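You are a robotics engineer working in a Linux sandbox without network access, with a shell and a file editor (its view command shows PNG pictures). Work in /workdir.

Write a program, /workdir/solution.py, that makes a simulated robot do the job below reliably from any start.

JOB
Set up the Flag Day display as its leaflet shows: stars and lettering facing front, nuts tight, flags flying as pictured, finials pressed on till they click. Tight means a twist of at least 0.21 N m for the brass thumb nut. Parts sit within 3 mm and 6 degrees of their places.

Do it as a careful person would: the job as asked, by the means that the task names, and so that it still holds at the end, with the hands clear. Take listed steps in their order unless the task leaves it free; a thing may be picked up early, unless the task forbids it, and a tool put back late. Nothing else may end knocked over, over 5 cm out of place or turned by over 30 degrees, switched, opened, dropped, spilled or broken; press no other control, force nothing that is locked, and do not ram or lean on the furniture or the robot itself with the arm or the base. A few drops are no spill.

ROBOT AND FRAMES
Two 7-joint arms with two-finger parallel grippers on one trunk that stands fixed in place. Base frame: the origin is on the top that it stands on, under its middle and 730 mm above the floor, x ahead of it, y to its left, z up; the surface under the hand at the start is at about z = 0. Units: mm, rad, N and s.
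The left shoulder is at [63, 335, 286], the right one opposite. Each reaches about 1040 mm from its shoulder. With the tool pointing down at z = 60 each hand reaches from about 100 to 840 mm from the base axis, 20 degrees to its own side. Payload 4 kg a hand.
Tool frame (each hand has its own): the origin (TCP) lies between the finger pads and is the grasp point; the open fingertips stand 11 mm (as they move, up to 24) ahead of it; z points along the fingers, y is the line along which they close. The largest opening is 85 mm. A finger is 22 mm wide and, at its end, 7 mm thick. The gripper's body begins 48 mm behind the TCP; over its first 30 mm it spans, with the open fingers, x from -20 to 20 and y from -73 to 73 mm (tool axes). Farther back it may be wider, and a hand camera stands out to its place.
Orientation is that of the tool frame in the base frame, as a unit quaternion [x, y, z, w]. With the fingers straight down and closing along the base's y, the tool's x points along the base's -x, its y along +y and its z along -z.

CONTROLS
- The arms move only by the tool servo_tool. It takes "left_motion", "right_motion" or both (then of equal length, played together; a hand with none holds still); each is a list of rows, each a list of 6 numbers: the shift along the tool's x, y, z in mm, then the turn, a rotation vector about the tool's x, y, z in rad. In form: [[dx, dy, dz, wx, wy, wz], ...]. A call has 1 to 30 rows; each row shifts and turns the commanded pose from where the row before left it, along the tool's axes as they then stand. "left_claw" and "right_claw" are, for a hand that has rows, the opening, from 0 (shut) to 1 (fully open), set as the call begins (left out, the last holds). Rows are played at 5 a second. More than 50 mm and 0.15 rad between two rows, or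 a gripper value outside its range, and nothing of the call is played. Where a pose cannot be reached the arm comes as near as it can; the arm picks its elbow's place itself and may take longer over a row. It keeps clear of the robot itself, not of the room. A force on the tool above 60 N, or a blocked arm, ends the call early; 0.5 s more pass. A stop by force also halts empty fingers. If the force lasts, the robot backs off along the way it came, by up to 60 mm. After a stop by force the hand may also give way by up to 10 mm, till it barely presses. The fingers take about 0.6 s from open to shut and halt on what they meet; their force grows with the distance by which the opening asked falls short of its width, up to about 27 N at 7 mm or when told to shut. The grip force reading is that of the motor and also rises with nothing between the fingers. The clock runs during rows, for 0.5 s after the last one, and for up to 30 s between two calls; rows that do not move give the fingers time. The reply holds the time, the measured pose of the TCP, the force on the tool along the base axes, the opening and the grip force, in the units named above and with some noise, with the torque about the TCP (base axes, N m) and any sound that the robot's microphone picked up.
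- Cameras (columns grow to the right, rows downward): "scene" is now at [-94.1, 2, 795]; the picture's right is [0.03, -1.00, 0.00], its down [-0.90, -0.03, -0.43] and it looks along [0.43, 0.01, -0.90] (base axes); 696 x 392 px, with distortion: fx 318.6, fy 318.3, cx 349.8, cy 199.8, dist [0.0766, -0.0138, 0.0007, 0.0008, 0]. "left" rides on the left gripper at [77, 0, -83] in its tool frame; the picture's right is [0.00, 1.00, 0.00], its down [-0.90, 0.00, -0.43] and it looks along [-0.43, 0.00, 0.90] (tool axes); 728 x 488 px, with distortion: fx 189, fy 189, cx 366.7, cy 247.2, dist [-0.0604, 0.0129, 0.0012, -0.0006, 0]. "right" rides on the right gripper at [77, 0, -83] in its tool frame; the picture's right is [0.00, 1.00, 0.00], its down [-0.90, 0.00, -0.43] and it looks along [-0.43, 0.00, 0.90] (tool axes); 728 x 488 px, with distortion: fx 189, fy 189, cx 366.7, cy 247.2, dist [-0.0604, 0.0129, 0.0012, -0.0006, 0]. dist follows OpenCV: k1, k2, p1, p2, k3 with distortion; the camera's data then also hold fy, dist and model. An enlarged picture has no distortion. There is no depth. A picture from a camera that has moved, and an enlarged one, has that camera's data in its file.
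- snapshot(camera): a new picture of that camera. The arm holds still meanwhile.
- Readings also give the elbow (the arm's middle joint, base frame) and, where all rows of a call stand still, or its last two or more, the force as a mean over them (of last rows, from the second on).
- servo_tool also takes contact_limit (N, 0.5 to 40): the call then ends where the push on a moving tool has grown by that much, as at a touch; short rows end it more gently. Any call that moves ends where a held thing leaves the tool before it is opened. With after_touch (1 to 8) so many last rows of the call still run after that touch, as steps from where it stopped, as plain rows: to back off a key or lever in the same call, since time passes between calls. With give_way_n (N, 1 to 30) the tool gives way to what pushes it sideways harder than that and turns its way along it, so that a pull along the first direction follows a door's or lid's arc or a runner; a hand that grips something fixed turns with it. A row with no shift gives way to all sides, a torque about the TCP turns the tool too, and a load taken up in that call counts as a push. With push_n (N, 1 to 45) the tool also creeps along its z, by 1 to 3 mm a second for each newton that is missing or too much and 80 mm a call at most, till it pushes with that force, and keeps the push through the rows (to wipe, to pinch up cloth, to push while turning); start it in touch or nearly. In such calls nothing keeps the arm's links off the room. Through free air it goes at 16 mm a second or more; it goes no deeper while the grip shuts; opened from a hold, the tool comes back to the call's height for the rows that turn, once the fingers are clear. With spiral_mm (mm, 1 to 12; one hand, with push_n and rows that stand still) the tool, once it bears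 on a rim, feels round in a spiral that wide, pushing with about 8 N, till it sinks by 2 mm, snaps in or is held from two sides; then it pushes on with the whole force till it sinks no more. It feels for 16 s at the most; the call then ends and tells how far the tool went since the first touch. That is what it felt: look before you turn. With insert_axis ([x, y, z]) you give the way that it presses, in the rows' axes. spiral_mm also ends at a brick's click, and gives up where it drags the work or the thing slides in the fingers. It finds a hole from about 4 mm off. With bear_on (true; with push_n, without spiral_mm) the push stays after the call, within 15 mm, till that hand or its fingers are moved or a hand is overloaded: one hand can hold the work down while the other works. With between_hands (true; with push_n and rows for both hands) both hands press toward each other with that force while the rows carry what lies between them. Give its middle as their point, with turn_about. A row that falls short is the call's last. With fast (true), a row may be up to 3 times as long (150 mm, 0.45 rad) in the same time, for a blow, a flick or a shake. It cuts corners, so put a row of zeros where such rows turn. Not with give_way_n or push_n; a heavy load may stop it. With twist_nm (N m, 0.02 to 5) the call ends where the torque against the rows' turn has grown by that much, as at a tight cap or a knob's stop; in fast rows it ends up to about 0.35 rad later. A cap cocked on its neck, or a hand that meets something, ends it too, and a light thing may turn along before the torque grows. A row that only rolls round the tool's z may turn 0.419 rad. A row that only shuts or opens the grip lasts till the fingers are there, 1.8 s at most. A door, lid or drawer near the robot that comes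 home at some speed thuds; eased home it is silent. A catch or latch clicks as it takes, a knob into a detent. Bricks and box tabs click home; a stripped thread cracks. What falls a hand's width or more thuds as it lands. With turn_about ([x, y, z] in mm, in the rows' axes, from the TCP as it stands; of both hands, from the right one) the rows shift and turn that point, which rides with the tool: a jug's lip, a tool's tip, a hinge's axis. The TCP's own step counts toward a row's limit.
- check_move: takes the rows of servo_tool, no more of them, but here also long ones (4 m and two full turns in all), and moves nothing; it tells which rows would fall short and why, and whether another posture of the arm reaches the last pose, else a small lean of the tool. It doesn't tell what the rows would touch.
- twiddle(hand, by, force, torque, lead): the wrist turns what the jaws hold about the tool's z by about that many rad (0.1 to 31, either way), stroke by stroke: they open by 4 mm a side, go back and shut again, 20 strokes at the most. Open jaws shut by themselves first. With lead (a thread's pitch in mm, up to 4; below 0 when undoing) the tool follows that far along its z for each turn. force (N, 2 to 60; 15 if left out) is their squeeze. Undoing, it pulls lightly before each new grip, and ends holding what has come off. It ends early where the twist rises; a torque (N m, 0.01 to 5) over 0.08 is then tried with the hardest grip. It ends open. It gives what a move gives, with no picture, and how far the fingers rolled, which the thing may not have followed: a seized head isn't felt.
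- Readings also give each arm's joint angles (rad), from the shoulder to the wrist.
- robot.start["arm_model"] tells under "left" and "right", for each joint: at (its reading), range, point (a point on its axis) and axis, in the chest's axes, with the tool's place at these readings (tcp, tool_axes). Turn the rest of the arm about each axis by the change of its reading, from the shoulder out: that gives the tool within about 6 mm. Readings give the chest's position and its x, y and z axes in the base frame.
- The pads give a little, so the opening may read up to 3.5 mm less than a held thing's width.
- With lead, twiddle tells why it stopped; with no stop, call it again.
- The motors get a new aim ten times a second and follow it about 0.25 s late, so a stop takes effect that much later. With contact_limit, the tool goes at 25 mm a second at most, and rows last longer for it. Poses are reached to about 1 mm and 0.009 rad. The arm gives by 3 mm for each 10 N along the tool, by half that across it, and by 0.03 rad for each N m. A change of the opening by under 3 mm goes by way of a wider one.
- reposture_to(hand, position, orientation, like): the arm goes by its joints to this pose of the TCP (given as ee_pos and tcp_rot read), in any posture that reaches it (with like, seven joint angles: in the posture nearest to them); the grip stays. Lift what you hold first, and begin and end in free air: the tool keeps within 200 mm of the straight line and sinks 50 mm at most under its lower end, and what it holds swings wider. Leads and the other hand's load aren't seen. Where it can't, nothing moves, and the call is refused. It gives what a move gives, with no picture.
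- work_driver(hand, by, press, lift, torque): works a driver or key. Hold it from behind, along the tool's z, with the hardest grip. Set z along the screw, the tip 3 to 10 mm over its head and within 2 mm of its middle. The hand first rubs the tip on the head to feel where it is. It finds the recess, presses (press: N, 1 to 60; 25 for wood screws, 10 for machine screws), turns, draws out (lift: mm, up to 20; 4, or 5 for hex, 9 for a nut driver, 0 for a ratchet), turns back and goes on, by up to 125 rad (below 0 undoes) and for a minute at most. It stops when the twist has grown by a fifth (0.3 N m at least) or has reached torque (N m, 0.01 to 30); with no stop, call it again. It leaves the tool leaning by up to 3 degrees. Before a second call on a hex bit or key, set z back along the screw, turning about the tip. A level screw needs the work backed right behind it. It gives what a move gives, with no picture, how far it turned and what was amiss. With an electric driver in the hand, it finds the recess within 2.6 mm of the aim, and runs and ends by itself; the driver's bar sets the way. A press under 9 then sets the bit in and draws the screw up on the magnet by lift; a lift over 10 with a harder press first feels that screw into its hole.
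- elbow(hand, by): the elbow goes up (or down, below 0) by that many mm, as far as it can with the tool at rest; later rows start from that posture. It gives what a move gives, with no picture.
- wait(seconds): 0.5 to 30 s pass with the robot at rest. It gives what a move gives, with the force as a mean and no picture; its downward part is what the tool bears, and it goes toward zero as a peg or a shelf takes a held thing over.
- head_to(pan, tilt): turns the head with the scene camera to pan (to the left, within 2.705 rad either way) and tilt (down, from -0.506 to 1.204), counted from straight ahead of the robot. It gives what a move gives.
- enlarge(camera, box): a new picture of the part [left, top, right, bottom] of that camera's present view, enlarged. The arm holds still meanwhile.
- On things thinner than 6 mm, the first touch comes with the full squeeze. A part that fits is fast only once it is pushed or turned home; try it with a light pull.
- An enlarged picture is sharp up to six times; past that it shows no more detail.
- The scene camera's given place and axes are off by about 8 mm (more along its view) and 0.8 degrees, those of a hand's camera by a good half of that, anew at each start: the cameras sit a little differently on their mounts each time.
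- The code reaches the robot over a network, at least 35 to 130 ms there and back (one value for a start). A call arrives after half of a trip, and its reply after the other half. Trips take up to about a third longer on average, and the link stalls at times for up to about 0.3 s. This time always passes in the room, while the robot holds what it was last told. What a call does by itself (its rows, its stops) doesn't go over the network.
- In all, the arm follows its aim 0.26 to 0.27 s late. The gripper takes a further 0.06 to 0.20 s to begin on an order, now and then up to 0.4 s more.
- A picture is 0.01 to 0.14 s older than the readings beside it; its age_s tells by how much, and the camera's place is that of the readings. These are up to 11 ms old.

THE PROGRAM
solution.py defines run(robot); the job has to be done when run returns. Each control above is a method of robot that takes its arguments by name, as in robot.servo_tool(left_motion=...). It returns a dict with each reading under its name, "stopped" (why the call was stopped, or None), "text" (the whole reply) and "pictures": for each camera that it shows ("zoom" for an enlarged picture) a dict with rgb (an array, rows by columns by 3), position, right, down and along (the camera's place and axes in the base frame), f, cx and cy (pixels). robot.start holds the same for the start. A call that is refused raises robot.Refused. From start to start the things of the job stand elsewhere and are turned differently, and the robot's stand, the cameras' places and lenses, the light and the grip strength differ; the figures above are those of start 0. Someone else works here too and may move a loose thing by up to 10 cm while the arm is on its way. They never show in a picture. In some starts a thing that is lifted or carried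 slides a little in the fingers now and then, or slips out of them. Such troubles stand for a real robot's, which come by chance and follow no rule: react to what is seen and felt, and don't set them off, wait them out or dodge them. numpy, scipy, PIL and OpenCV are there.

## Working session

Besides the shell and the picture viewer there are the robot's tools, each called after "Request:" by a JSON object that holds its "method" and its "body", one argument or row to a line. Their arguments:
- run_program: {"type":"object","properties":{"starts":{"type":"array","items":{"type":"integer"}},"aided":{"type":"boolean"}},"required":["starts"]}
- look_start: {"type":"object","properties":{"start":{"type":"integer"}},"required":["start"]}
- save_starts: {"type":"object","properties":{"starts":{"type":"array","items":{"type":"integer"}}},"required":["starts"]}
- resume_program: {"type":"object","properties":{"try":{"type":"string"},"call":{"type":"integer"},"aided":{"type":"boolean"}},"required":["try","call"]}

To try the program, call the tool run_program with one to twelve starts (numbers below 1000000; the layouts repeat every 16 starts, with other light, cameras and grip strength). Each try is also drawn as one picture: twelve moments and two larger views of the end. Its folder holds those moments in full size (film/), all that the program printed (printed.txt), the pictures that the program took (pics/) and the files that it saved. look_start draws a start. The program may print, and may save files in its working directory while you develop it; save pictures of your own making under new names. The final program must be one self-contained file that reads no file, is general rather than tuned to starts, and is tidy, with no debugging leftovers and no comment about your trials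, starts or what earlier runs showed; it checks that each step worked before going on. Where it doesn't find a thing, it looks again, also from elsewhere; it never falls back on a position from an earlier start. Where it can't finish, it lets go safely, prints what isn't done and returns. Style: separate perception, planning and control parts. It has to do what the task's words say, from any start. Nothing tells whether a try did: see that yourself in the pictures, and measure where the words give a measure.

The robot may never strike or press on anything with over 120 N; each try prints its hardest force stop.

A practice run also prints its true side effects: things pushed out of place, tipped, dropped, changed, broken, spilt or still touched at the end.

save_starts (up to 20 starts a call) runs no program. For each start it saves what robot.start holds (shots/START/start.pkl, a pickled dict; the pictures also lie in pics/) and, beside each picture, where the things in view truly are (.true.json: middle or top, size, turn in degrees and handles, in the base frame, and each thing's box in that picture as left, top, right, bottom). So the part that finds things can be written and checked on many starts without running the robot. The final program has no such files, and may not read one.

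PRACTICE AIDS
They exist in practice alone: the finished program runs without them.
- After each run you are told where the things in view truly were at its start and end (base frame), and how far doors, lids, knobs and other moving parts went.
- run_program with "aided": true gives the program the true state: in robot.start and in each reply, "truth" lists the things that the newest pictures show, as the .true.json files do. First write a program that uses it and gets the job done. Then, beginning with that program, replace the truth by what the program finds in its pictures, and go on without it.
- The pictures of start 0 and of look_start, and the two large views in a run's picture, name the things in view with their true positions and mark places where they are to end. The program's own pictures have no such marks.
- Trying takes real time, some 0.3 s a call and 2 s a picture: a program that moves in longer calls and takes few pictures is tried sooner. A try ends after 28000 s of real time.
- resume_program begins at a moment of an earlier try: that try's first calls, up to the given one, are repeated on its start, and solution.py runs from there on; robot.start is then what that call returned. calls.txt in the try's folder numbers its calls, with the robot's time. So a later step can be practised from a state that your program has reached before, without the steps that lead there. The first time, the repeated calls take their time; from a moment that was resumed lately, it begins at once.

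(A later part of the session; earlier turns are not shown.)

View /tmp/a.png

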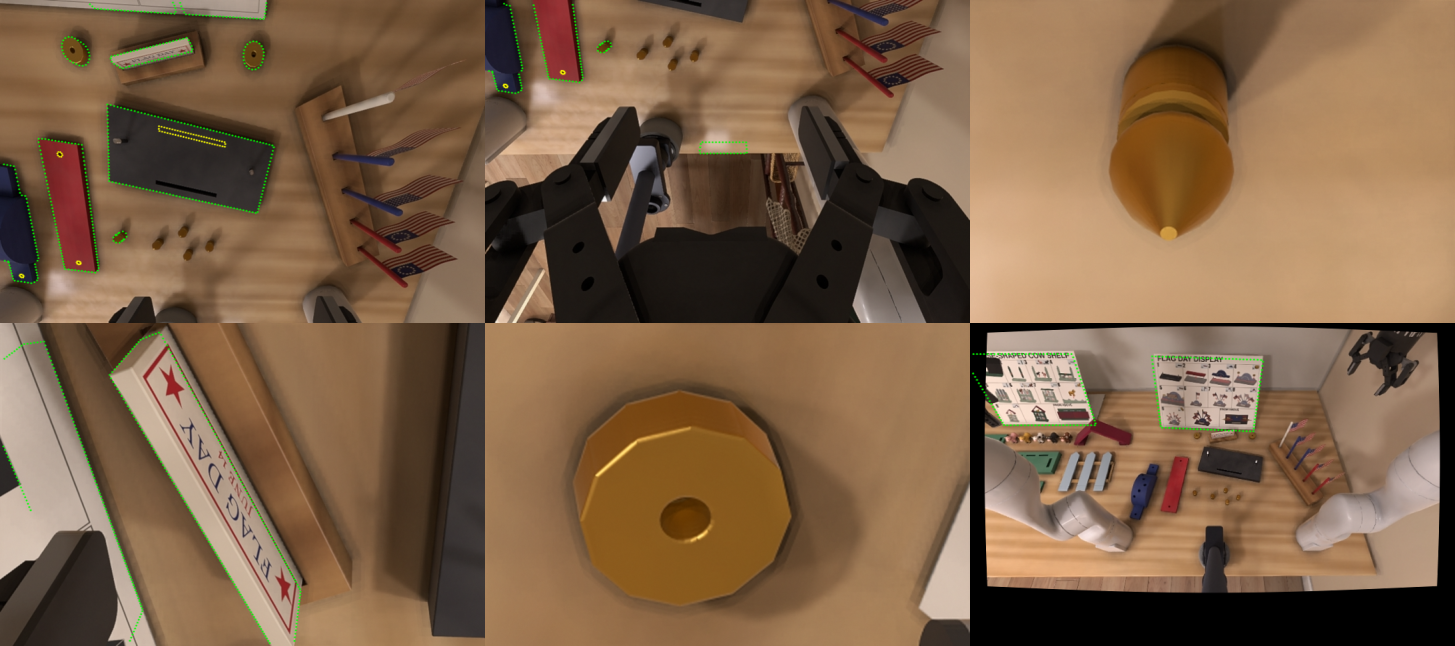

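```bash
cd /workdir; ls -la . src dev runs; cat src/a_models.py
```

```text
.:
total 36
drwxr-xr-x  8 agent agent 4096 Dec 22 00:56 .
drwxr-xr-x 22 root  root  4096 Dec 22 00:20 ..
drwxr-xr-x  3 agent agent 4096 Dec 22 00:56 dev
drwxr-xr-x  2 agent agent 4096 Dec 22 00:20 pics
drwxr-xr-x 12 agent agent 4096 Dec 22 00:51 runs
drwxr-xr-x 18 agent agent 4096 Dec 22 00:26 shots
-rw-r--r--  1 agent agent 1240 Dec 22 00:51 solution.py
drwxr-xr-x  2 agent agent 4096 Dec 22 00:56 src
drwxr-xr-x  3 agent agent 4096 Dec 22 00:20 start0

dev:
total 80
drwxr-xr-x 3 agent agent 4096 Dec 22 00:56 .
drwxr-xr-x 8 agent agent 4096 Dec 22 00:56 ..
drwxr-xr-x 2 agent agent 4096 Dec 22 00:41 __pycache__
-rw-r--r-- 1 agent agent  208 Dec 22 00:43 cal0.npy
-rw-r--r-- 1 agent agent  208 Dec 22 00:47 cal8.npy
-rw-r--r-- 1 agent agent  272 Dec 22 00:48 cal8b.npy
-rw-r--r-- 1 agent agent 3421 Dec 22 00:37 fit0.py
-rw-r--r-- 1 agent agent 1208 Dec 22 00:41 kin0.py
-rw-r--r-- 1 agent agent 2806 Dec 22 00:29 lib0.py
-rw-r--r-- 1 agent agent  516 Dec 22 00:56 m8.pkl
-rw-r--r-- 1 agent agent  726 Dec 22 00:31 mont.py
-rw-r--r-- 1 agent agent  708 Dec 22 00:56 off.py
-rw-r--r-- 1 agent agent  484 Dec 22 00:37 t1.py
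-rw-r--r-- 1 agent agent 2192 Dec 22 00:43 t2.py
-rw-r--r-- 1 agent agent  666 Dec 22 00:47 t3.py
-rw-r--r-- 1 agent agent 2079 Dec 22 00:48 t4.py
-rw-r--r-- 1 agent agent 3029 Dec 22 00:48 t5.py
-rw-r--r-- 1 agent agent 2324 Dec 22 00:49 t6.py
-rw-r--r-- 1 agent agent 1745 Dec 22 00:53 t7.py
-rw-r--r-- 1 agent agent 2023 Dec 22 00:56 t8.py

runs:
total 48
drwxr-xr-x 12 agent agent 4096 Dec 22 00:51 .
drwxr-xr-x  8 agent agent 4096 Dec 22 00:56 ..
drwxr-xr-x  4 agent agent 4096 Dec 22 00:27 002_start0
drwxr-xr-x  3 agent agent 4096 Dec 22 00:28 003_start4
drwxr-xr-x  4 agent agent 4096 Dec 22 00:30 004_start0
drwxr-xr-x  4 agent agent 4096 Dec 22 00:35 005_start0
drwxr-xr-x  4 agent agent 4096 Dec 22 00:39 006_start0
drwxr-xr-x  4 agent agent 4096 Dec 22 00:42 007_start0
drwxr-xr-x  4 agent agent 4096 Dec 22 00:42 007_start3
drwxr-xr-x  4 agent agent 4096 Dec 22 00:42 007_start7
drwxr-xr-x  4 agent agent 4096 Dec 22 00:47 008_start0
drwxr-xr-x  4 agent agent 4096 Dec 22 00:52 009_start0

src:
total 44
drwxr-xr-x 2 agent agent  4096 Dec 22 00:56 .
drwxr-xr-x 8 agent agent  4096 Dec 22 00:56 ..
-rw-r--r-- 1 agent agent 11011 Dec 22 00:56 a_models.py
-rw-r--r-- 1 agent agent 21848 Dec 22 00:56 b_perception.py
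"""Sets up the Flag Day display in the order of its leaflet.

Parts of this file: geometry, models of the kit, perception, planning, control, the job.
Lengths are in mm and angles in rad; a pose is a 4 x 4 matrix, in the base frame unless said otherwise.
"""
from dataclasses import dataclass, field
from itertools import product

import cv2
import numpy as np
from scipy.spatial.transform import Rotation

# ======================================================================================
# Geometry
# ======================================================================================

X, Y, Z = np.eye(3)
DEG = np.pi / 180


def frame(position=(0, 0, 0), rotation=np.eye(3)):
    pose = np.eye(4)
    pose[:3, :3], pose[:3, 3] = rotation, position
    return pose


def shift(x=0.0, y=0.0, z=0.0):
    return frame((x, y, z))


def turn(vector):
    return frame(rotation=cv2.Rodrigues(np.asarray(vector, float))[0])


def nudge(twist):
    """The pose for three shifts and a rotation vector."""
    return shift(*twist[:3]) @ turn(twist[3:6])


def inverse(pose):
    return frame(-pose[:3, :3].T @ pose[:3, 3], pose[:3, :3].T)


def carry(pose, points):
    return np.asarray(points, float) @ pose[:3, :3].T + pose[:3, 3]


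def rotation_vector(pose):
    return Rotation.from_matrix(pose[:3, :3]).as_rotvec()


def angle_between(a, b):
    return np.linalg.norm(rotation_vector(inverse(a) @ b))


def distance(a, b):
    return np.linalg.norm(a[:3, 3] - b[:3, 3])


def blend(a, b, share):
    """The pose at that share of the straight way from a to b."""
    rotation = (a @ turn(share * rotation_vector(inverse(a) @ b)))[:3, :3]
    return frame(a[:3, 3] + share * (b[:3, 3] - a[:3, 3]), rotation)


def from_axes(position, axes):
    left, _, right = np.linalg.svd(np.transpose(axes))
    return frame(position, left @ right)


def on_table(x, y, yaw=0.0):
    return shift(x, y) @ turn(yaw * Z)


def heading(pose):
    return np.arctan2(pose[1, 0], pose[0, 0])


def unit(vector):
    return vector / (np.linalg.norm(vector, axis=-1, keepdims=True) + 1e-12)


@dataclass(eq=False)
class Box:
    pose: np.ndarray
    half: np.ndarray

    @staticmethod
    def spanning(xs, ys, zs):
        ends = np.array([xs, ys, zs], float)
        return Box(frame(ends.mean(axis=1)), np.abs(ends[:, 1] - ends[:, 0]) / 2)

    def moved(self, pose):
        return Box(pose @ self.pose, self.half)

    def corners(self):
        return carry(self.pose, np.array(list(product((-1, 1), repeat=3))) * self.half)

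    def hides(self, eye, points):
        """Which of the points lie behind the box, seen from the eye."""
        back = inverse(self.pose)
        start = carry(back, eye)
        ray = carry(back, points) - start + 1e-9
        a, b = (-self.half - start) / ray, (self.half - start) / ray
        enter, leave = np.minimum(a, b).max(axis=1), np.maximum(a, b).min(axis=1)
        return (enter < leave) & (leave > 0) & (enter < 0.995)


def ring(radius, z=0.0, count=36):
    angle = np.linspace(0, 2 * np.pi, count, endpoint=False)
    return np.c_[radius * np.cos(angle), radius * np.sin(angle), np.full(count, z)]


def lathe(*profile, count=36):
    """The points of a convex body of revolution, from (z, radius) pairs."""
    return np.vstack([ring(radius, z, count) for z, radius in profile])


def block(xs, ys, zs):
    return Box.spanning(xs, ys, zs).corners()


def balls(radius, xs, ys, zs):
    return np.array([(*centre, radius) for centre in product(xs, ys, zs)], float)


# ======================================================================================
# Models of the kit, the room and the hand
# A part's origin is the middle of its underside; x runs to the display's right, y to its back.
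# ======================================================================================

FOOT_TOP, PLINTH_HEIGHT, EAR_HEIGHT, DOME_RADIUS = 17.7, 12.0, 14.0, 64.0
STUD_X, STUD_Y, STUD_TOP, STUD_HOLE = 98.0, 12.0, 54.0, 3.65
SLOT_Y, SLOT_HALF, SLOT_DEPTH = -40.0, (50.6, 3.3), 12.0
PLAQUE_HEIGHT, HOLDER_FLOOR, HOLDER_TOP = 42.0, 5.0, 21.0
NUT_HEIGHT, FINIAL_HEIGHT, FINIAL_SOCKET = 14.0, 34.0, 10.0
STAFF_RADIUS, SOCKET_RADIUS, SOCKET_DEPTH, RACK_FLOOR, RACK_TOP = 4.0, 4.2, 30.0, 10.0, 36.0
STAFF_LENGTH = {"white": 180.0, "blue": 165.0, "red": 150.0}
BANNER_LENGTH, BANNER_HEIGHT, BANNER_DROP = 74.0, 48.0, 16.0
LEAFLET_HALF, LEAFLET_SLANT, LEAFLET_LEAN = 210.0, 297.0, 25 * DEG

# The arch's sockets in the leaflet's order: staff colour, lean to the right, y. Banners fly to the side they lean to.
SOCKETS = [("white", 0.0, 15.0), ("blue", 22 * DEG, 0.0), ("blue", -22 * DEG, 0.0),
           ("red", 44 * DEG, -15.0), ("red", -44 * DEG, -15.0)]


def socket_mouth(lean, y):
    """A socket's mouth in the arch's frame, with z out of the socket and x the way its banner flies."""
    return shift(y=y) @ turn(lean * Y) @ shift(z=DOME_RADIUS) @ turn((np.pi if lean < 0 else 0.0) * Z)


@dataclass(eq=False)
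class Shape:
    """What a kind of thing looks like and how much room it takes, in its own frame."""
    name: str
    colour: str
    pieces: list                                    # convex point sets that make up its outline
    boxes: list                                     # its bulk as an obstacle
    balls: np.ndarray = None                        # its bulk when carried
    holes: list = field(default_factory=list)       # rims of dark holes, anticlockwise seen from outside
    rests: list = field(default_factory=lambda: [np.eye(4)])   # the ways it can lie on the table
    period: float = 2 * np.pi                       # the turn about z after which its outline repeats


def foot_shape():
    dx, dy = SLOT_HALF
    slot = np.array([(x, SLOT_Y + y, FOOT_TOP) for x, y in ((-dx, -dy), (dx, -dy), (dx, dy), (-dx, dy))])
    studs = [Box.spanning((x - 3, x + 3), (STUD_Y - 3, STUD_Y + 3), (FOOT_TOP, STUD_TOP)) for x in (-STUD_X, STUD_X)]
    body = Box.spanning((-125, 125), (-55, 55), (0, FOOT_TOP))
    return Shape("foot", "iron", [body.corners()], [body] + studs, holes=[slot], period=np.pi)


def stud_holes(z):
    return [ring(STUD_HOLE, z) + (x, 0, 0) for x in (-STUD_X, STUD_X)]


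def plinth_shape():
    body = Box.spanning((-116, 116), (-29, 29), (0, PLINTH_HEIGHT))
    return Shape("plinth", "red", [body.corners()], [body], balls(7, np.linspace(-110, 110, 15), (-23, 0, 23), [7]),
                 stud_holes(PLINTH_HEIGHT), period=np.pi)


def arch_shape():
    angle = np.linspace(0, np.pi, 41)
    dome = np.array([(DOME_RADIUS * np.cos(a), y, DOME_RADIUS * np.sin(a)) for a in angle for y in (-27, 27)])
    ears = Box.spanning((-112, 112), (-18, 18), (0, EAR_HEIGHT))
    steps = [Box.spanning((-x, x), (-27, 27), (0, z)) for x, z in ((64, 28), (55, 44), (44, 56), (28, 64))]
    sockets = [carry(socket_mouth(lean, y), ring(SOCKET_RADIUS, -1.8)) for _, lean, y in SOCKETS]
    bulk = np.vstack([balls(8, np.linspace(-105, 105, 15), (-11, 11), [8]), balls(14, (-48, -16, 16, 48), (-14, 14), [15]),
                      balls(24, (-20, 20), [0], [38])])
    return Shape("arch", "blue", [dome, ears.corners()], [ears] + steps, bulk, stud_holes(EAR_HEIGHT) + sockets,
                 period=np.pi)


def nut_shape():
    return Shape("nut", "gold", [lathe((0, 13.8), (NUT_HEIGHT, 13.8))], [Box.spanning((-12, 12), (-12, 12), (0, NUT_HEIGHT))],
                 balls(7, (-6, 6), (-6, 6), [7]), period=0.0)


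def plaque_shape(hidden=0.0):
    body = Box.spanning((-50, 50), (-3, 3), (hidden, PLAQUE_HEIGHT))
    return Shape("plaque", "white", [body.corners()], [body], balls(4, np.linspace(-46, 46, 9), [0], (4, 21, 38)),
                 rests=[shift(z=HOLDER_FLOOR)], period=np.pi)


def flag_shape(colour):
    top, r = STAFF_LENGTH[colour], STAFF_RADIUS
    staff = lathe((0, r - 1), (1, r), (top - 1, r), (top, r - 1))
    low, high = top - BANNER_DROP - BANNER_HEIGHT, top - BANNER_DROP
    boxes = [Box.spanning((-r, r), (-r, r), (0, top)), Box.spanning((r, r + BANNER_LENGTH), (-2.5, 2.5), (low, high))]
    bulk = np.vstack([balls(r, [0], [0], np.linspace(r, top - r, 16)),
                      balls(4, np.linspace(12, BANNER_LENGTH, 6), [0], np.linspace(low + 4, high - 4, 4))])
    return Shape(colour + " flag", colour, [staff], boxes, bulk, rests=[shift(z=RACK_FLOOR)])


def finial_shape():
    pieces = [lathe((0, 7.0), (11, 7.0)), lathe((11, 7.0), (12.3, 7.7), (13.5, 7.5), (15, 5.5)),
              lathe((16, 5.5), (19.5, 7.9), (22, 7.3), (27, 4.7), (FINIAL_HEIGHT, 1.0))]
    return Shape("finial", "gold", pieces, [Box.spanning((-7, 7), (-7, 7), (0, FINIAL_HEIGHT))],
                 balls(7, [0], [0], (7, 17, 27)), period=0.0)


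def leaflet_shape():
    sheet = Box.spanning((-LEAFLET_HALF, LEAFLET_HALF), (0, 3), (0, LEAFLET_SLANT)).moved(turn(-LEAFLET_LEAN * X))
    prop = Box.spanning((-LEAFLET_HALF, LEAFLET_HALF), (70, 190), (0, 150))
    return Shape("leaflet", "white", [sheet.corners()], [sheet, prop])


FOOT, PLINTH, ARCH, NUT, FINIAL, LEAFLET = (make() for make in (foot_shape, plinth_shape, arch_shape, nut_shape,
                                                                finial_shape, leaflet_shape))
PLAQUE, PLAQUE_IN_HOLDER = plaque_shape(), plaque_shape(HOLDER_TOP - HOLDER_FLOOR)
FLAGS = {colour: flag_shape(colour) for colour in STAFF_LENGTH}

TOOL_DOWN = turn(np.pi * Y)
FULL_OPENING = 85.0
TRUNK = [Box.spanning((-50, 50), (-50, 50), (0, 45)), Box.spanning((-110, 92), (-27, 27), (60, 112)),
         Box.spanning((-18, 18), (-18, 18), (0, 720)).moved(shift(-8, 0, 110) @ turn(-16 * DEG * Y)),
         Box.spanning((-220, -50), (-70, 70), (740, 900))]


def fingertip(opening):
    """How far the fingertips stand ahead of the TCP."""
    return np.interp(opening, (0, 15, 29, 45, 59, 72, 85), (24.3, 24.4, 23.7, 21.8, 19.0, 15.5, 11.0))


def hand_balls(opening):
    """The bulk of the gripper with its cameras, in the tool frame; the first twelve balls are the fingertips."""
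    tip, y = fingertip(opening), opening / 2

    def pair(radius, xs, side, zs):
        return balls(radius, xs, (-side, side), zs)

    return np.vstack([pair(3.5, (-7.5, 0, 7.5), y + 3.5, (tip - 3.5, tip - 9)), pair(6, (-5, 5), y + 6, (tip - 14, tip - 25)),
                      pair(8, (-4, 4), y + 9, [tip - 37]), pair(13, [0], y + 14, [tip - 53]),
                      pair(15, [0], 33 + y / 2, [tip - 75]), pair(17, [0], 47 + y / 4, [-72]), pair(21, [0], 14, [-69]),
                      pair(17, [-42], 10, (-93, -114)), pair(25, [81], 8, [-101]), pair(27, [55], 26, [-160]),
                      balls(41, [0], [0], (-108, -140))])


def hand_boxes(opening):
    """What the hand hides from its own camera, in the tool frame."""
    tip, y = fingertip(opening), opening / 2
    boxes = [Box.spanning((-21, 21), (-45, 45), (-85, -48))]
    for side in (-1, 1):
        boxes.append(Box.spanning((-12, 12), (side * (y + 0.3), side * (y + 13)), (tip - 40, tip + 0.7)))
        boxes.append(Box.spanning((-19, 19), (side * (y + 0.3), side * (y + 40)), (-80, tip - 33)))
    return boxes
```

```bash
cd /workdir; cat src/b_perception.py
```

```text
# ======================================================================================
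# Perception
# ======================================================================================

def ramp(value, off, on):
    return np.clip((value - off) / (on - off), 0, 1)


# Colour classes, from the logarithms of red/green, blue/green and brightness relative to the table's wood.
COLOURS = {
    "gold": lambda r, b, light: ramp(b, -0.33, -0.55) * ramp(r, 0.7, 0.5),
    "red": lambda r, b, light: ramp(r, 0.35, 0.65),
    "blue": lambda r, b, light: ramp(b, 0.4, 0.6) * ramp(r, 0.2, 0.05) * ramp(light, 0.1, -0.2),
    "iron": lambda r, b, light: ramp(b, 0.05, 0.18) * ramp(b, 0.6, 0.45) * ramp(np.abs(r + 0.15), 0.35, 0.2)
    * ramp(light, -0.2, -0.45),
    "white": lambda r, b, light: ramp(b - r, 0.06, 0.2) * ramp(b, 0.5, 0.38) * ramp(light, -0.7, -0.45)
    * ramp(r, -0.45, -0.3),
}


class View:
    """A picture as a pinhole camera sees it, with that camera's pose."""

    def __init__(self, picture, pose):
        self.rgb, self.pose = np.ascontiguousarray(picture["rgb"]), pose
        self.f, self.centre = picture["f"], np.array([picture["cx"], picture["cy"]])
        if "dist" in picture:
            lens = np.array([[self.f, 0, picture["cx"]], [0, picture["fy"], picture["cy"]], [0, 0, 1]])
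            flat = np.array([[self.f, 0, picture["cx"]], [0, self.f, picture["cy"]], [0, 0, 1]])
            self.rgb = cv2.undistort(self.rgb, lens, np.asarray(picture["dist"], float), None, flat)
        self.size = np.array(self.rgb.shape[1::-1])
        self.smooth = cv2.GaussianBlur(self.rgb.astype(np.float32), (0, 0), 0.8)
        self.wood = None        # the table's colour in this camera
        self.tool = None        # the tool's pose, for a hand camera
        self.screens = []       # boxes that hide what lies behind them
        self._classes = {}

    @property
    def eye(self):
        return self.pose[:3, 3]

    def pinhole(self, local):
        return local[..., :2] / np.maximum(local[..., 2:], 1.0) * self.f + self.centre

    def project(self, points):
        return self.pinhole(carry(inverse(self.pose), points))

    def depth(self, points):
        return carry(inverse(self.pose), points)[..., 2]

    def ground(self, pixel, z):
        """The point at height z that the pixel shows."""
        ray = self.pose[:3, :3] @ np.append((np.asarray(pixel) - self.centre) / self.f, 1.0)
        return self.eye + ray * (z - self.eye[2]) / min(ray[2], -1e-3)

    def within(self, pixels, border=3):
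        return ((pixels >= border) & (pixels < self.size - 1 - border)).all(axis=-1)

    def shows(self, points):
        shown = self.within(self.project(points)) & (self.depth(points) > 10)
        for box in self.screens:
            shown &= ~box.hides(self.eye, points)
        return shown

    def tints(self):
        logs = np.log((self.smooth + 3) / (self.wood + 3)).astype(np.float32)
        return logs[..., 0] - logs[..., 1], logs[..., 2] - logs[..., 1], logs[..., 1]

    def likeness(self, colour):
        if colour not in self._classes:
            self._classes[colour] = COLOURS[colour](*self.tints()).astype(np.float32)
        return self._classes[colour]

    def evidence(self, colour):
        """+1 where a pixel has the colour, -1 where it has not, 0 where the view is blocked."""
        signed = 2 * self.likeness(colour) - 1
        for box in self.screens:
            if self.depth(box.corners()).min() > 5:
                paint(signed, [self.project(box.corners())], 0.0)
        return signed


def sample(image, pixels):
    pixels = np.asarray(pixels, np.float32)
    grid = pixels.reshape(-1, pixels.shape[-2], 2)
    values = cv2.remap(image, grid, None, cv2.INTER_LINEAR, borderMode=cv2.BORDER_CONSTANT)
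    return values.reshape(pixels.shape[:-1] + image.shape[2:])


def paint(image, pixel_sets, value):
    for pixels in pixel_sets:
        hull = cv2.convexHull(np.clip(pixels * 8, -3e5, 3e5).round().astype(np.int32))
        cv2.fillConvexPoly(image, hull, value, shift=3)
    return image


def wood_colour(view):
    """The table's colour: the median of the wood-like pixels in front of the robot."""
    points = np.array(list(product(range(120, 560, 8), range(-350, 350, 8), [0])), float)
    colours = sample(view.smooth, view.project(points[view.shows(points)])) + 1
    red, blue = np.log(colours[:, 0] / colours[:, 1]), np.log(colours[:, 2] / colours[:, 1])
    warmth = np.where((colours[:, 1] > 45) & (red < 0.6), red - blue, 0.0)
    typical = np.percentile(warmth, 75)
    return np.median(colours[np.abs(warmth - typical) < 0.08], axis=0)


# ---- Fitting a shape's edges to pictures ----

def walk(corners, pixels, spacing):
    """Points and directions along a closed polygon, about that many pixels apart."""
    lengths = np.minimum(np.linalg.norm(np.roll(pixels, -1, axis=0) - pixels, axis=1), 1500.0)
    ends = np.cumsum(lengths)
    marks = np.linspace(0, ends[-1], max(8, int(ends[-1] / spacing)), endpoint=False) + 0.4 * spacing
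    side = np.minimum(np.searchsorted(ends, marks), len(ends) - 1)
    steps = (np.roll(corners, -1, axis=0) - corners)[side]
    share = 1 - (ends[side] - marks) / (lengths[side] + 1e-9)
    return corners[side] + steps * np.clip(share, 0, 1)[:, None], unit(steps)


def visible_edges(shape, local, view):
    """Points of the outline and of the holes' rims in the shape's frame, their outward directions in the picture,
    and which of them belong to holes. local is the shape's pose in the camera's frame."""
    def pixels_of(points):
        return view.pinhole(carry(local, points))

    def trace(loop, spacing):
        points, along = walk(loop, pixels_of(loop), spacing)
        tangent = unit(pixels_of(points + 0.05 * along) - pixels_of(points))
        winding = np.sign(cv2.contourArea(pixels_of(loop).astype(np.float32), oriented=True))
        return points, winding * np.c_[tangent[:, 1], -tangent[:, 0]]

    loops = [piece[cv2.convexHull(pixels_of(piece).astype(np.float32), returnPoints=False).ravel()]
             for piece in shape.pieces]
    cover = paint(np.zeros(view.size[::-1], np.uint8), [pixels_of(loop) for loop in loops], 255)
    found = []
    for loop in loops:
        points, normals = trace(loop, 5.0)
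        outer = sample(cover, pixels_of(points) + 2.5 * normals) < 60
        found.append((points[outer], normals[outer], np.zeros(outer.sum(), bool)))
    eye = inverse(local)[:3, 3]
    for rim in shape.holes:
        facing = unit(np.cross(rim[1] - rim[0], rim[2] - rim[1])) @ unit(eye - rim[0])
        if facing > 0.6:
            points, normals = trace(rim, 4.0)
            found.append((points, normals, np.ones(len(points), bool)))
    points, normals, is_hole = (np.concatenate(column) for column in zip(*found))
    shown = view.shows(carry(view.pose @ local, points))
    return points[shown], normals[shown], is_hole[shown]


def find_edges(view, colour, pixels, normals, is_hole, reach):
    """For each pixel, how far along its normal the picture's edge lies, and whether there is one."""
    offsets = np.arange(-reach - 3, reach + 3.01, 0.5)
    line = pixels[:, None] + offsets[None, :, None] * normals[:, None]
    across = np.c_[-normals[:, 1], normals[:, 0]][:, None]
    profile = sum(sample(view.smooth, line + k * across) for k in (-1.2, 0, 1.2)) / 3
    likeness = sample(view.likeness(colour), line)
    change = profile[:, 4:] - profile[:, :-4]
    slope = np.where(is_hole[:, None], np.maximum(change.sum(axis=2), 0) / np.sqrt(3), np.linalg.norm(change, axis=2))
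    middle = slope[:, 4:-4]
    peak = (middle >= slope[:, 3:-5]) & (middle >= slope[:, 5:-3]) & (middle > 4)
    inside, outside = likeness[:, :-12], likeness[:, 12:]
    fitting = np.where(is_hole[:, None], 1 / (1 + profile[:, :-12].mean(axis=2) / 15), (0.1 + inside) * (1.15 - outside))
    score = peak * np.sqrt(middle) * fitting * np.exp(-0.5 * (offsets[6:-6] / (0.8 * reach)) ** 2)
    rows, best = np.arange(len(pixels)), score.argmax(axis=1)
    before, at, after = (slope[rows, best + 4 + k] for k in (-2, 0, 2))
    fine = np.clip(0.5 * (before - after) / np.minimum(before - 2 * at + after, -1e-6), -0.5, 0.5)
    return offsets[6:-6][best] + fine, (score[rows, best] > 0) & (is_hole | (inside[rows, best] > 0.2))


@dataclass(eq=False)
class Fit:
    values: np.ndarray      # the fitted parameters
    spread: np.ndarray      # their standard errors
    support: float          # the share of the visible edge that the pictures confirm
    count: int              # the number of confirmed edge points
    pose: np.ndarray = None

    def holds(self, support=0.6):
        return self.support >= support and self.count >= 15


def align(shape, views, local_pose, sigma, reach):
    """Finds the parameters for which the shape's edges meet those of the pictures.
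    local_pose(values, view) is the shape's pose in the camera's frame; sigma is each parameter's prior spread, and
    reach is how many mm the edges may be off at first."""
    sigma = np.asarray(sigma, float)
    free = np.flatnonzero(sigma)
    values, normal = np.zeros(len(sigma)), np.eye(len(free))
    errors, total = np.zeros(0), 0
    for share in (1.0, 1.0, 0.5, 0.25, 0.0, 0.0, 0.0):
        matches, total = [], 0
        for view in views:
            local = local_pose(values, view)
            points, normals, is_hole = visible_edges(shape, local, view)
            total += len(points)
            if len(points):
                placed = carry(local, points)
                pixels = view.pinhole(placed)
                span = int(np.clip(share * reach * view.f / np.median(placed[:, 2]), 3, 70))
                offset, good = find_edges(view, shape.colour, pixels, normals, is_hole, span)
                matches.append((view, points[good], (pixels + offset[:, None] * normals)[good], normals[good], span))
        if sum(len(match[1]) for match in matches) < 8:
            return Fit(values, sigma, 0.0, 0)

        def misses(trial):
            return np.concatenate([((view.pinhole(carry(local_pose(trial, view), points)) - goal) * normals).sum(axis=1)
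                                   for view, points, goal, normals, _ in matches])

        scale = np.concatenate([np.full(len(match[1]), max(0.5, match[4] / 6)) for match in matches])
        errors = misses(values)
        slopes = np.array([(misses(values + 1e-4 * sigma * (np.arange(len(sigma)) == k)) - errors) / 1e-4 for k in free]).T
        for loosen in (4, 2, 1, 1, 1):
            weights = 1 / (1 + (errors / (loosen * scale)) ** 2) / (2 * scale) ** 2
            normal = slopes.T @ (slopes * weights[:, None]) + np.eye(len(free))
            step = -np.linalg.solve(normal, slopes.T @ (weights * errors) + values[free] / sigma[free])
            values[free] += step * sigma[free]
            errors = errors + slopes @ step
    spread = sigma.copy()
    spread[free] *= np.sqrt(np.diag(np.linalg.inv(normal)))
    count = int((np.abs(errors) < 1.5).sum())
    return Fit(values, spread, count / max(total, 1), count)


def fit_pose(shape, views, guess, axes, sigma, reach):
    """Refines a pose by shifts along and turns about the given axes."""
    rest = inverse(axes) @ guess
    fit = align(shape, views, lambda values, view: inverse(view.pose) @ axes @ nudge(values) @ rest, sigma, reach)
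    fit.pose = axes @ nudge(fit.values) @ rest
    return fit


def fit_on_table(shape, views, guess, reach):
    spin = 0.3 if shape.period or guess[2, 2] < 0.9 else 0.0
    return fit_pose(shape, views, guess, frame(guess[:3, 3]), (30, 30, 0, 0, 0, spin), reach)


def fit_mount(views, mount, foot):
    """The camera's true place on the hand and the foot's pose, from pictures of the foot taken from several sides."""
    def local_pose(values, view):
        return inverse(view.tool @ mount @ nudge(values[6:])) @ foot @ nudge(values)

    fit = align(FOOT, views, local_pose, (30, 30, 0, 0, 0, 0.2, 10, 10, 10, 0.03, 0.03, 0.03), 14)
    fit.pose = foot @ nudge(fit.values)
    return fit, mount @ nudge(fit.values[6:])


# ---- Finding things whose place is not known ----

def match_outline(view, signed, shape, pose):
    """Slides the shape's outline over the evidence near that pose.
    Returns the best pose, how many pixels it explains, and how well it is filled and set off from its surroundings."""
    centre = np.vstack(shape.pieces).mean(axis=0)
    for _ in range(2):
        outlines = [view.project(carry(pose, piece)) for piece in shape.pieces]
        low, high = np.vstack(outlines).min(axis=0), np.vstack(outlines).max(axis=0)
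        zoom = min(1.0, 64 / (high - low).max())
        rim, slack = 3, int(0.45 * zoom * (high - low).max()) + 2
        size = np.ceil((high - low) * zoom).astype(int) + 2 * rim + 1
        body = paint(np.zeros(size[::-1], np.float32), [(points - low) * zoom + rim for points in outlines], 1.0)
        halo = cv2.dilate(body, np.ones((2 * rim + 1,) * 2)) - cv2.dilate(body, np.ones((3, 3)))
        warp = np.c_[zoom * np.eye(2), rim + slack - zoom * low]
        patch = cv2.warpAffine(signed, warp, tuple(int(n) for n in size + 2 * slack))
        filled, around = (cv2.matchTemplate(patch, kernel / max(kernel.sum(), 1), cv2.TM_CCORR) for kernel in (body, halo))
        row, column = np.unravel_index((filled - 0.5 * around).argmax(), filled.shape)
        middle = carry(pose, centre)
        moved = view.ground(view.project(middle) + (np.array([column, row]) - slack) / zoom, middle[2])
        pose = shift(*(moved - middle)) @ pose
    return pose, filled[row, column] * body.sum() / zoom ** 2, filled[row, column], -around[row, column]


def find_on_table(view, shapes, allowed=lambda point: True):
    """All things of these shapes, which share a colour, that the view shows lying on the table: (shape, fit) pairs."""
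    signed, found = view.evidence(shapes[0].colour), []
    if shapes[0].colour == "white":
        signed = cv2.morphologyEx(signed, cv2.MORPH_CLOSE, np.ones((5, 5)))
    for _ in range(2):
        count, labels, stats, centres = cv2.connectedComponentsWithStats((signed > 0.2).astype(np.uint8))
        known = len(found)
        for blob in sorted(range(1, count), key=lambda k: -stats[k, cv2.CC_STAT_AREA])[:25]:
            trials = []
            for shape in shapes:
                trials += [(shape, *match_outline(view, signed, shape, pose))
                           for pose in guesses_for(view, shape, centres[blob], stats[blob, cv2.CC_STAT_AREA], allowed)]
            trials = [trial for trial in trials if trial[3] > 0.4 and trial[4] > 0.25]
            for shape, pose, *_ in sorted(trials, key=lambda trial: -trial[2] * (1 + trial[4]))[:2]:
                fit = fit_on_table(shape, [view], pose, 8 if shape.period else 3)
                if fit.holds(0.5):
                    found.append((shape, fit))
                    paint(signed, [view.project(carry(fit.pose, 1.1 * piece)) for piece in shape.pieces], -0.3)
                    break
        if len(found) == known:
            break
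    return found


def guesses_for(view, shape, pixel, area, allowed):
    """Poses of the shape that would give a blob of about that area at that pixel."""
    points = np.vstack(shape.pieces)
    for rest in shape.rests:
        middle = carry(rest, points.mean(axis=0))
        spot = view.ground(pixel, middle[2])
        if area < 12 or not allowed(spot):
            continue
        period = shape.period if rest[2, 2] > 0.9 else 2 * np.pi
        for yaw in np.arange(0, period + 1e-3 * (period == 0), 12 * DEG):
            pose = on_table(spot[0], spot[1], yaw) @ shift(-middle[0], -middle[1]) @ rest
            if view.depth(carry(pose, points)).min() > 20:
                full = cv2.contourArea(cv2.convexHull(view.project(carry(pose, points)).astype(np.float32)))
                if 0.3 < area / max(full, 1) < 3:
                    yield pose


def vote(views, colour, inside, outside, xs, ys):
    """For each shift (x, y) of two point sets, how well the first has the colour and the second has not."""
    grid = np.stack(np.meshgrid(xs, ys, [0.0], indexing="ij"), axis=-1)[:, :, 0]
    score = np.zeros(grid.shape[:2])
    for view in views:
        signed = view.evidence(colour)
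        for points, sign in ((inside, 1), (outside, -1)):
            for point in points:
                score += sign * sample(signed, view.project(grid + point)) / len(points)
    return score / (2 * len(views))


def find_leaflets(view):
    """The poses of the leaflets that lean at the back of the table."""
    lean, found = turn(-LEAFLET_LEAN * X), []
    along, up = np.linspace(-0.95, 0.95, 10) * LEAFLET_HALF, np.linspace(10, 90, 5)
    inside, outside = ([(x, 0, gap) for x in along] + [(side * (LEAFLET_HALF - gap), 0, z) for side in (-1, 1) for z in up]
                       for gap in (6, -9))
    xs, ys, yaws = np.arange(300, 760, 5.0), np.arange(-600, 1100, 8.0), np.arange(-114, -65, 3) * DEG
    scores = np.array([vote([view], "white", carry(turn(yaw * Z) @ lean, inside), carry(turn(yaw * Z) @ lean, outside), xs, ys)
                       for yaw in yaws])
    while scores.max() > 0.45:
        k, i, j = np.unravel_index(scores.argmax(), scores.shape)
        found.append(on_table(xs[i], ys[j], yaws[k]))
        scores[:, :, np.abs(ys - ys[j]) < 2 * LEAFLET_HALF] = 0
    return found


def find_staffs(views, colour, xs, ys):
    """The poses of the upright staffs of that colour within the given ranges, the likeliest first."""
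    shape, found = FLAGS[colour], []
    heights = np.linspace(RACK_TOP + 5, RACK_FLOOR + STAFF_LENGTH[colour] - 5, 14)
    bare = heights[heights < RACK_FLOOR + STAFF_LENGTH[colour] - BANNER_DROP - BANNER_HEIGHT]
    scores = 0
    for view in views:
        beside = 11 * unit(np.cross(Z, (xs.mean(), ys.mean(), 0) - view.eye))
        flanks = [z * Z + side * beside for z in bare for side in (-1, 1)]
        scores = scores + vote([view], colour, [z * Z for z in heights], flanks, xs, ys) / len(views)
    for _ in range(5):
        i, j = np.unravel_index(scores.argmax(), scores.shape)
        if scores[i, j] < 0.3:
            break
        fit = fit_racked(shape, views, on_table(xs[i], ys[j], -np.pi / 2) @ shape.rests[0], 7)
        if fit.holds(0.4) and all(distance(fit.pose, other.pose) > 25 for other in found):
            found.append(fit)
        scores[np.hypot(xs[:, None] - xs[i], ys[None] - ys[j]) < 25] = 0
    return sorted(found, key=lambda fit: -fit.count)


def fit_racked(shape, views, guess, reach):
    """A staff that stands in the rack, where it can lean a little."""
    return fit_pose(shape, views, guess, frame(carry(guess, (0, 0, 90))), (15, 15, 0, 0.03, 0.03, 0), reach)


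# ---- Which way round things are ----

def brightness_at(views, points):
    """The median brightness at the points, in the views that show them; None if none does."""
    values = [sample(view.smooth, view.project(points))[view.shows(points)].mean(axis=1) for view in views]
    values = np.concatenate(values)
    return np.median(values) if len(values) else None


def face_by_holes(shape, views, pose):
    """The pose or its half turn, whichever puts the shape's holes on dark spots; None if that is not clear."""
    spots = np.array([rim.mean(axis=0) for rim in shape.holes])
    spots = spots[np.abs(spots[:, 1]) > 5]
    options = [pose, pose @ turn(np.pi * Z)]
    light = [brightness_at(views, carry(option, spots)) for option in options]
    if None in light or min(light) > 0.65 * max(light):
        return None
    return options[int(np.argmin(light))]


def face_by_lettering(views, pose):
    """The plaque's pose or its half turn, whichever has the lettering on the front; None if no face is in sight."""
    face = np.array(list(product(np.linspace(-45, 45, 60), [-3.0], np.linspace(24, 38, 12))))
    options = [pose, pose @ turn(np.pi * Z)]
    sights = [(-option[:3, 1] @ unit(view.eye - option[:3, 3]), k, view) for k, option in enumerate(options)
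              for view in views if view.shows(carry(option, face)).mean() > 0.6]
    facing, k, view = max(sights, key=lambda sight: sight[0], default=(0, 0, None))
    if facing < 0.2:
        return None
    points = carry(options[k], face)
    light = sample(view.tints()[2], view.project(points))[view.shows(points)]
    inked = np.percentile(light, 85) - np.percentile(light, 10) > 0.15
    return options[k if inked else 1 - k]


def banner_stripes(shape):
    """Points on the middle lines of a banner's stripes beside and below its canton, and +1 for red, -1 for white."""
    top = STAFF_LENGTH[shape.colour] - BANNER_DROP
    share, stripe = (grid.ravel() for grid in np.meshgrid(np.linspace(0.04, 0.97, 24), np.arange(13)))
    keep = (share > 0.45) | (stripe > 6)
    share, stripe = share[keep], stripe[keep]
    wave = BANNER_WAVE(share)
    points = np.c_[STAFF_RADIUS + share * BANNER_LENGTH, wave, top - (stripe + 0.5) * BANNER_HEIGHT / 13]
    return points, 1.0 - 2 * (stripe % 2)


def find_banner(shape, views, staff, span):
    """Turns the staff's pose about its axis, by up to span, till the banner's stripes meet those in the pictures.
    Returns that pose and how well they agree, from 0 to 1."""
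    points, sign = banner_stripes(shape)
    angles, slides = np.arange(-span, span, 0.5 * DEG), np.arange(-2.0, 2.1, 0.5)
    poses = [staff @ turn(angle * Z) for angle in angles]
    agreement = np.zeros(len(angles))
    for view in views:
        redness = view.tints()[0]
        placed = np.array([[carry(pose, points + slide * Z) for slide in slides] for pose in poses])
        seen = sample(redness, view.project(placed))
        seen -= seen.mean(axis=-1, keepdims=True)
        agreement = np.maximum(agreement, (unit(seen) @ unit(sign - sign.mean())).max(axis=1))
    return poses[int(agreement.argmax())], agreement.max()
```

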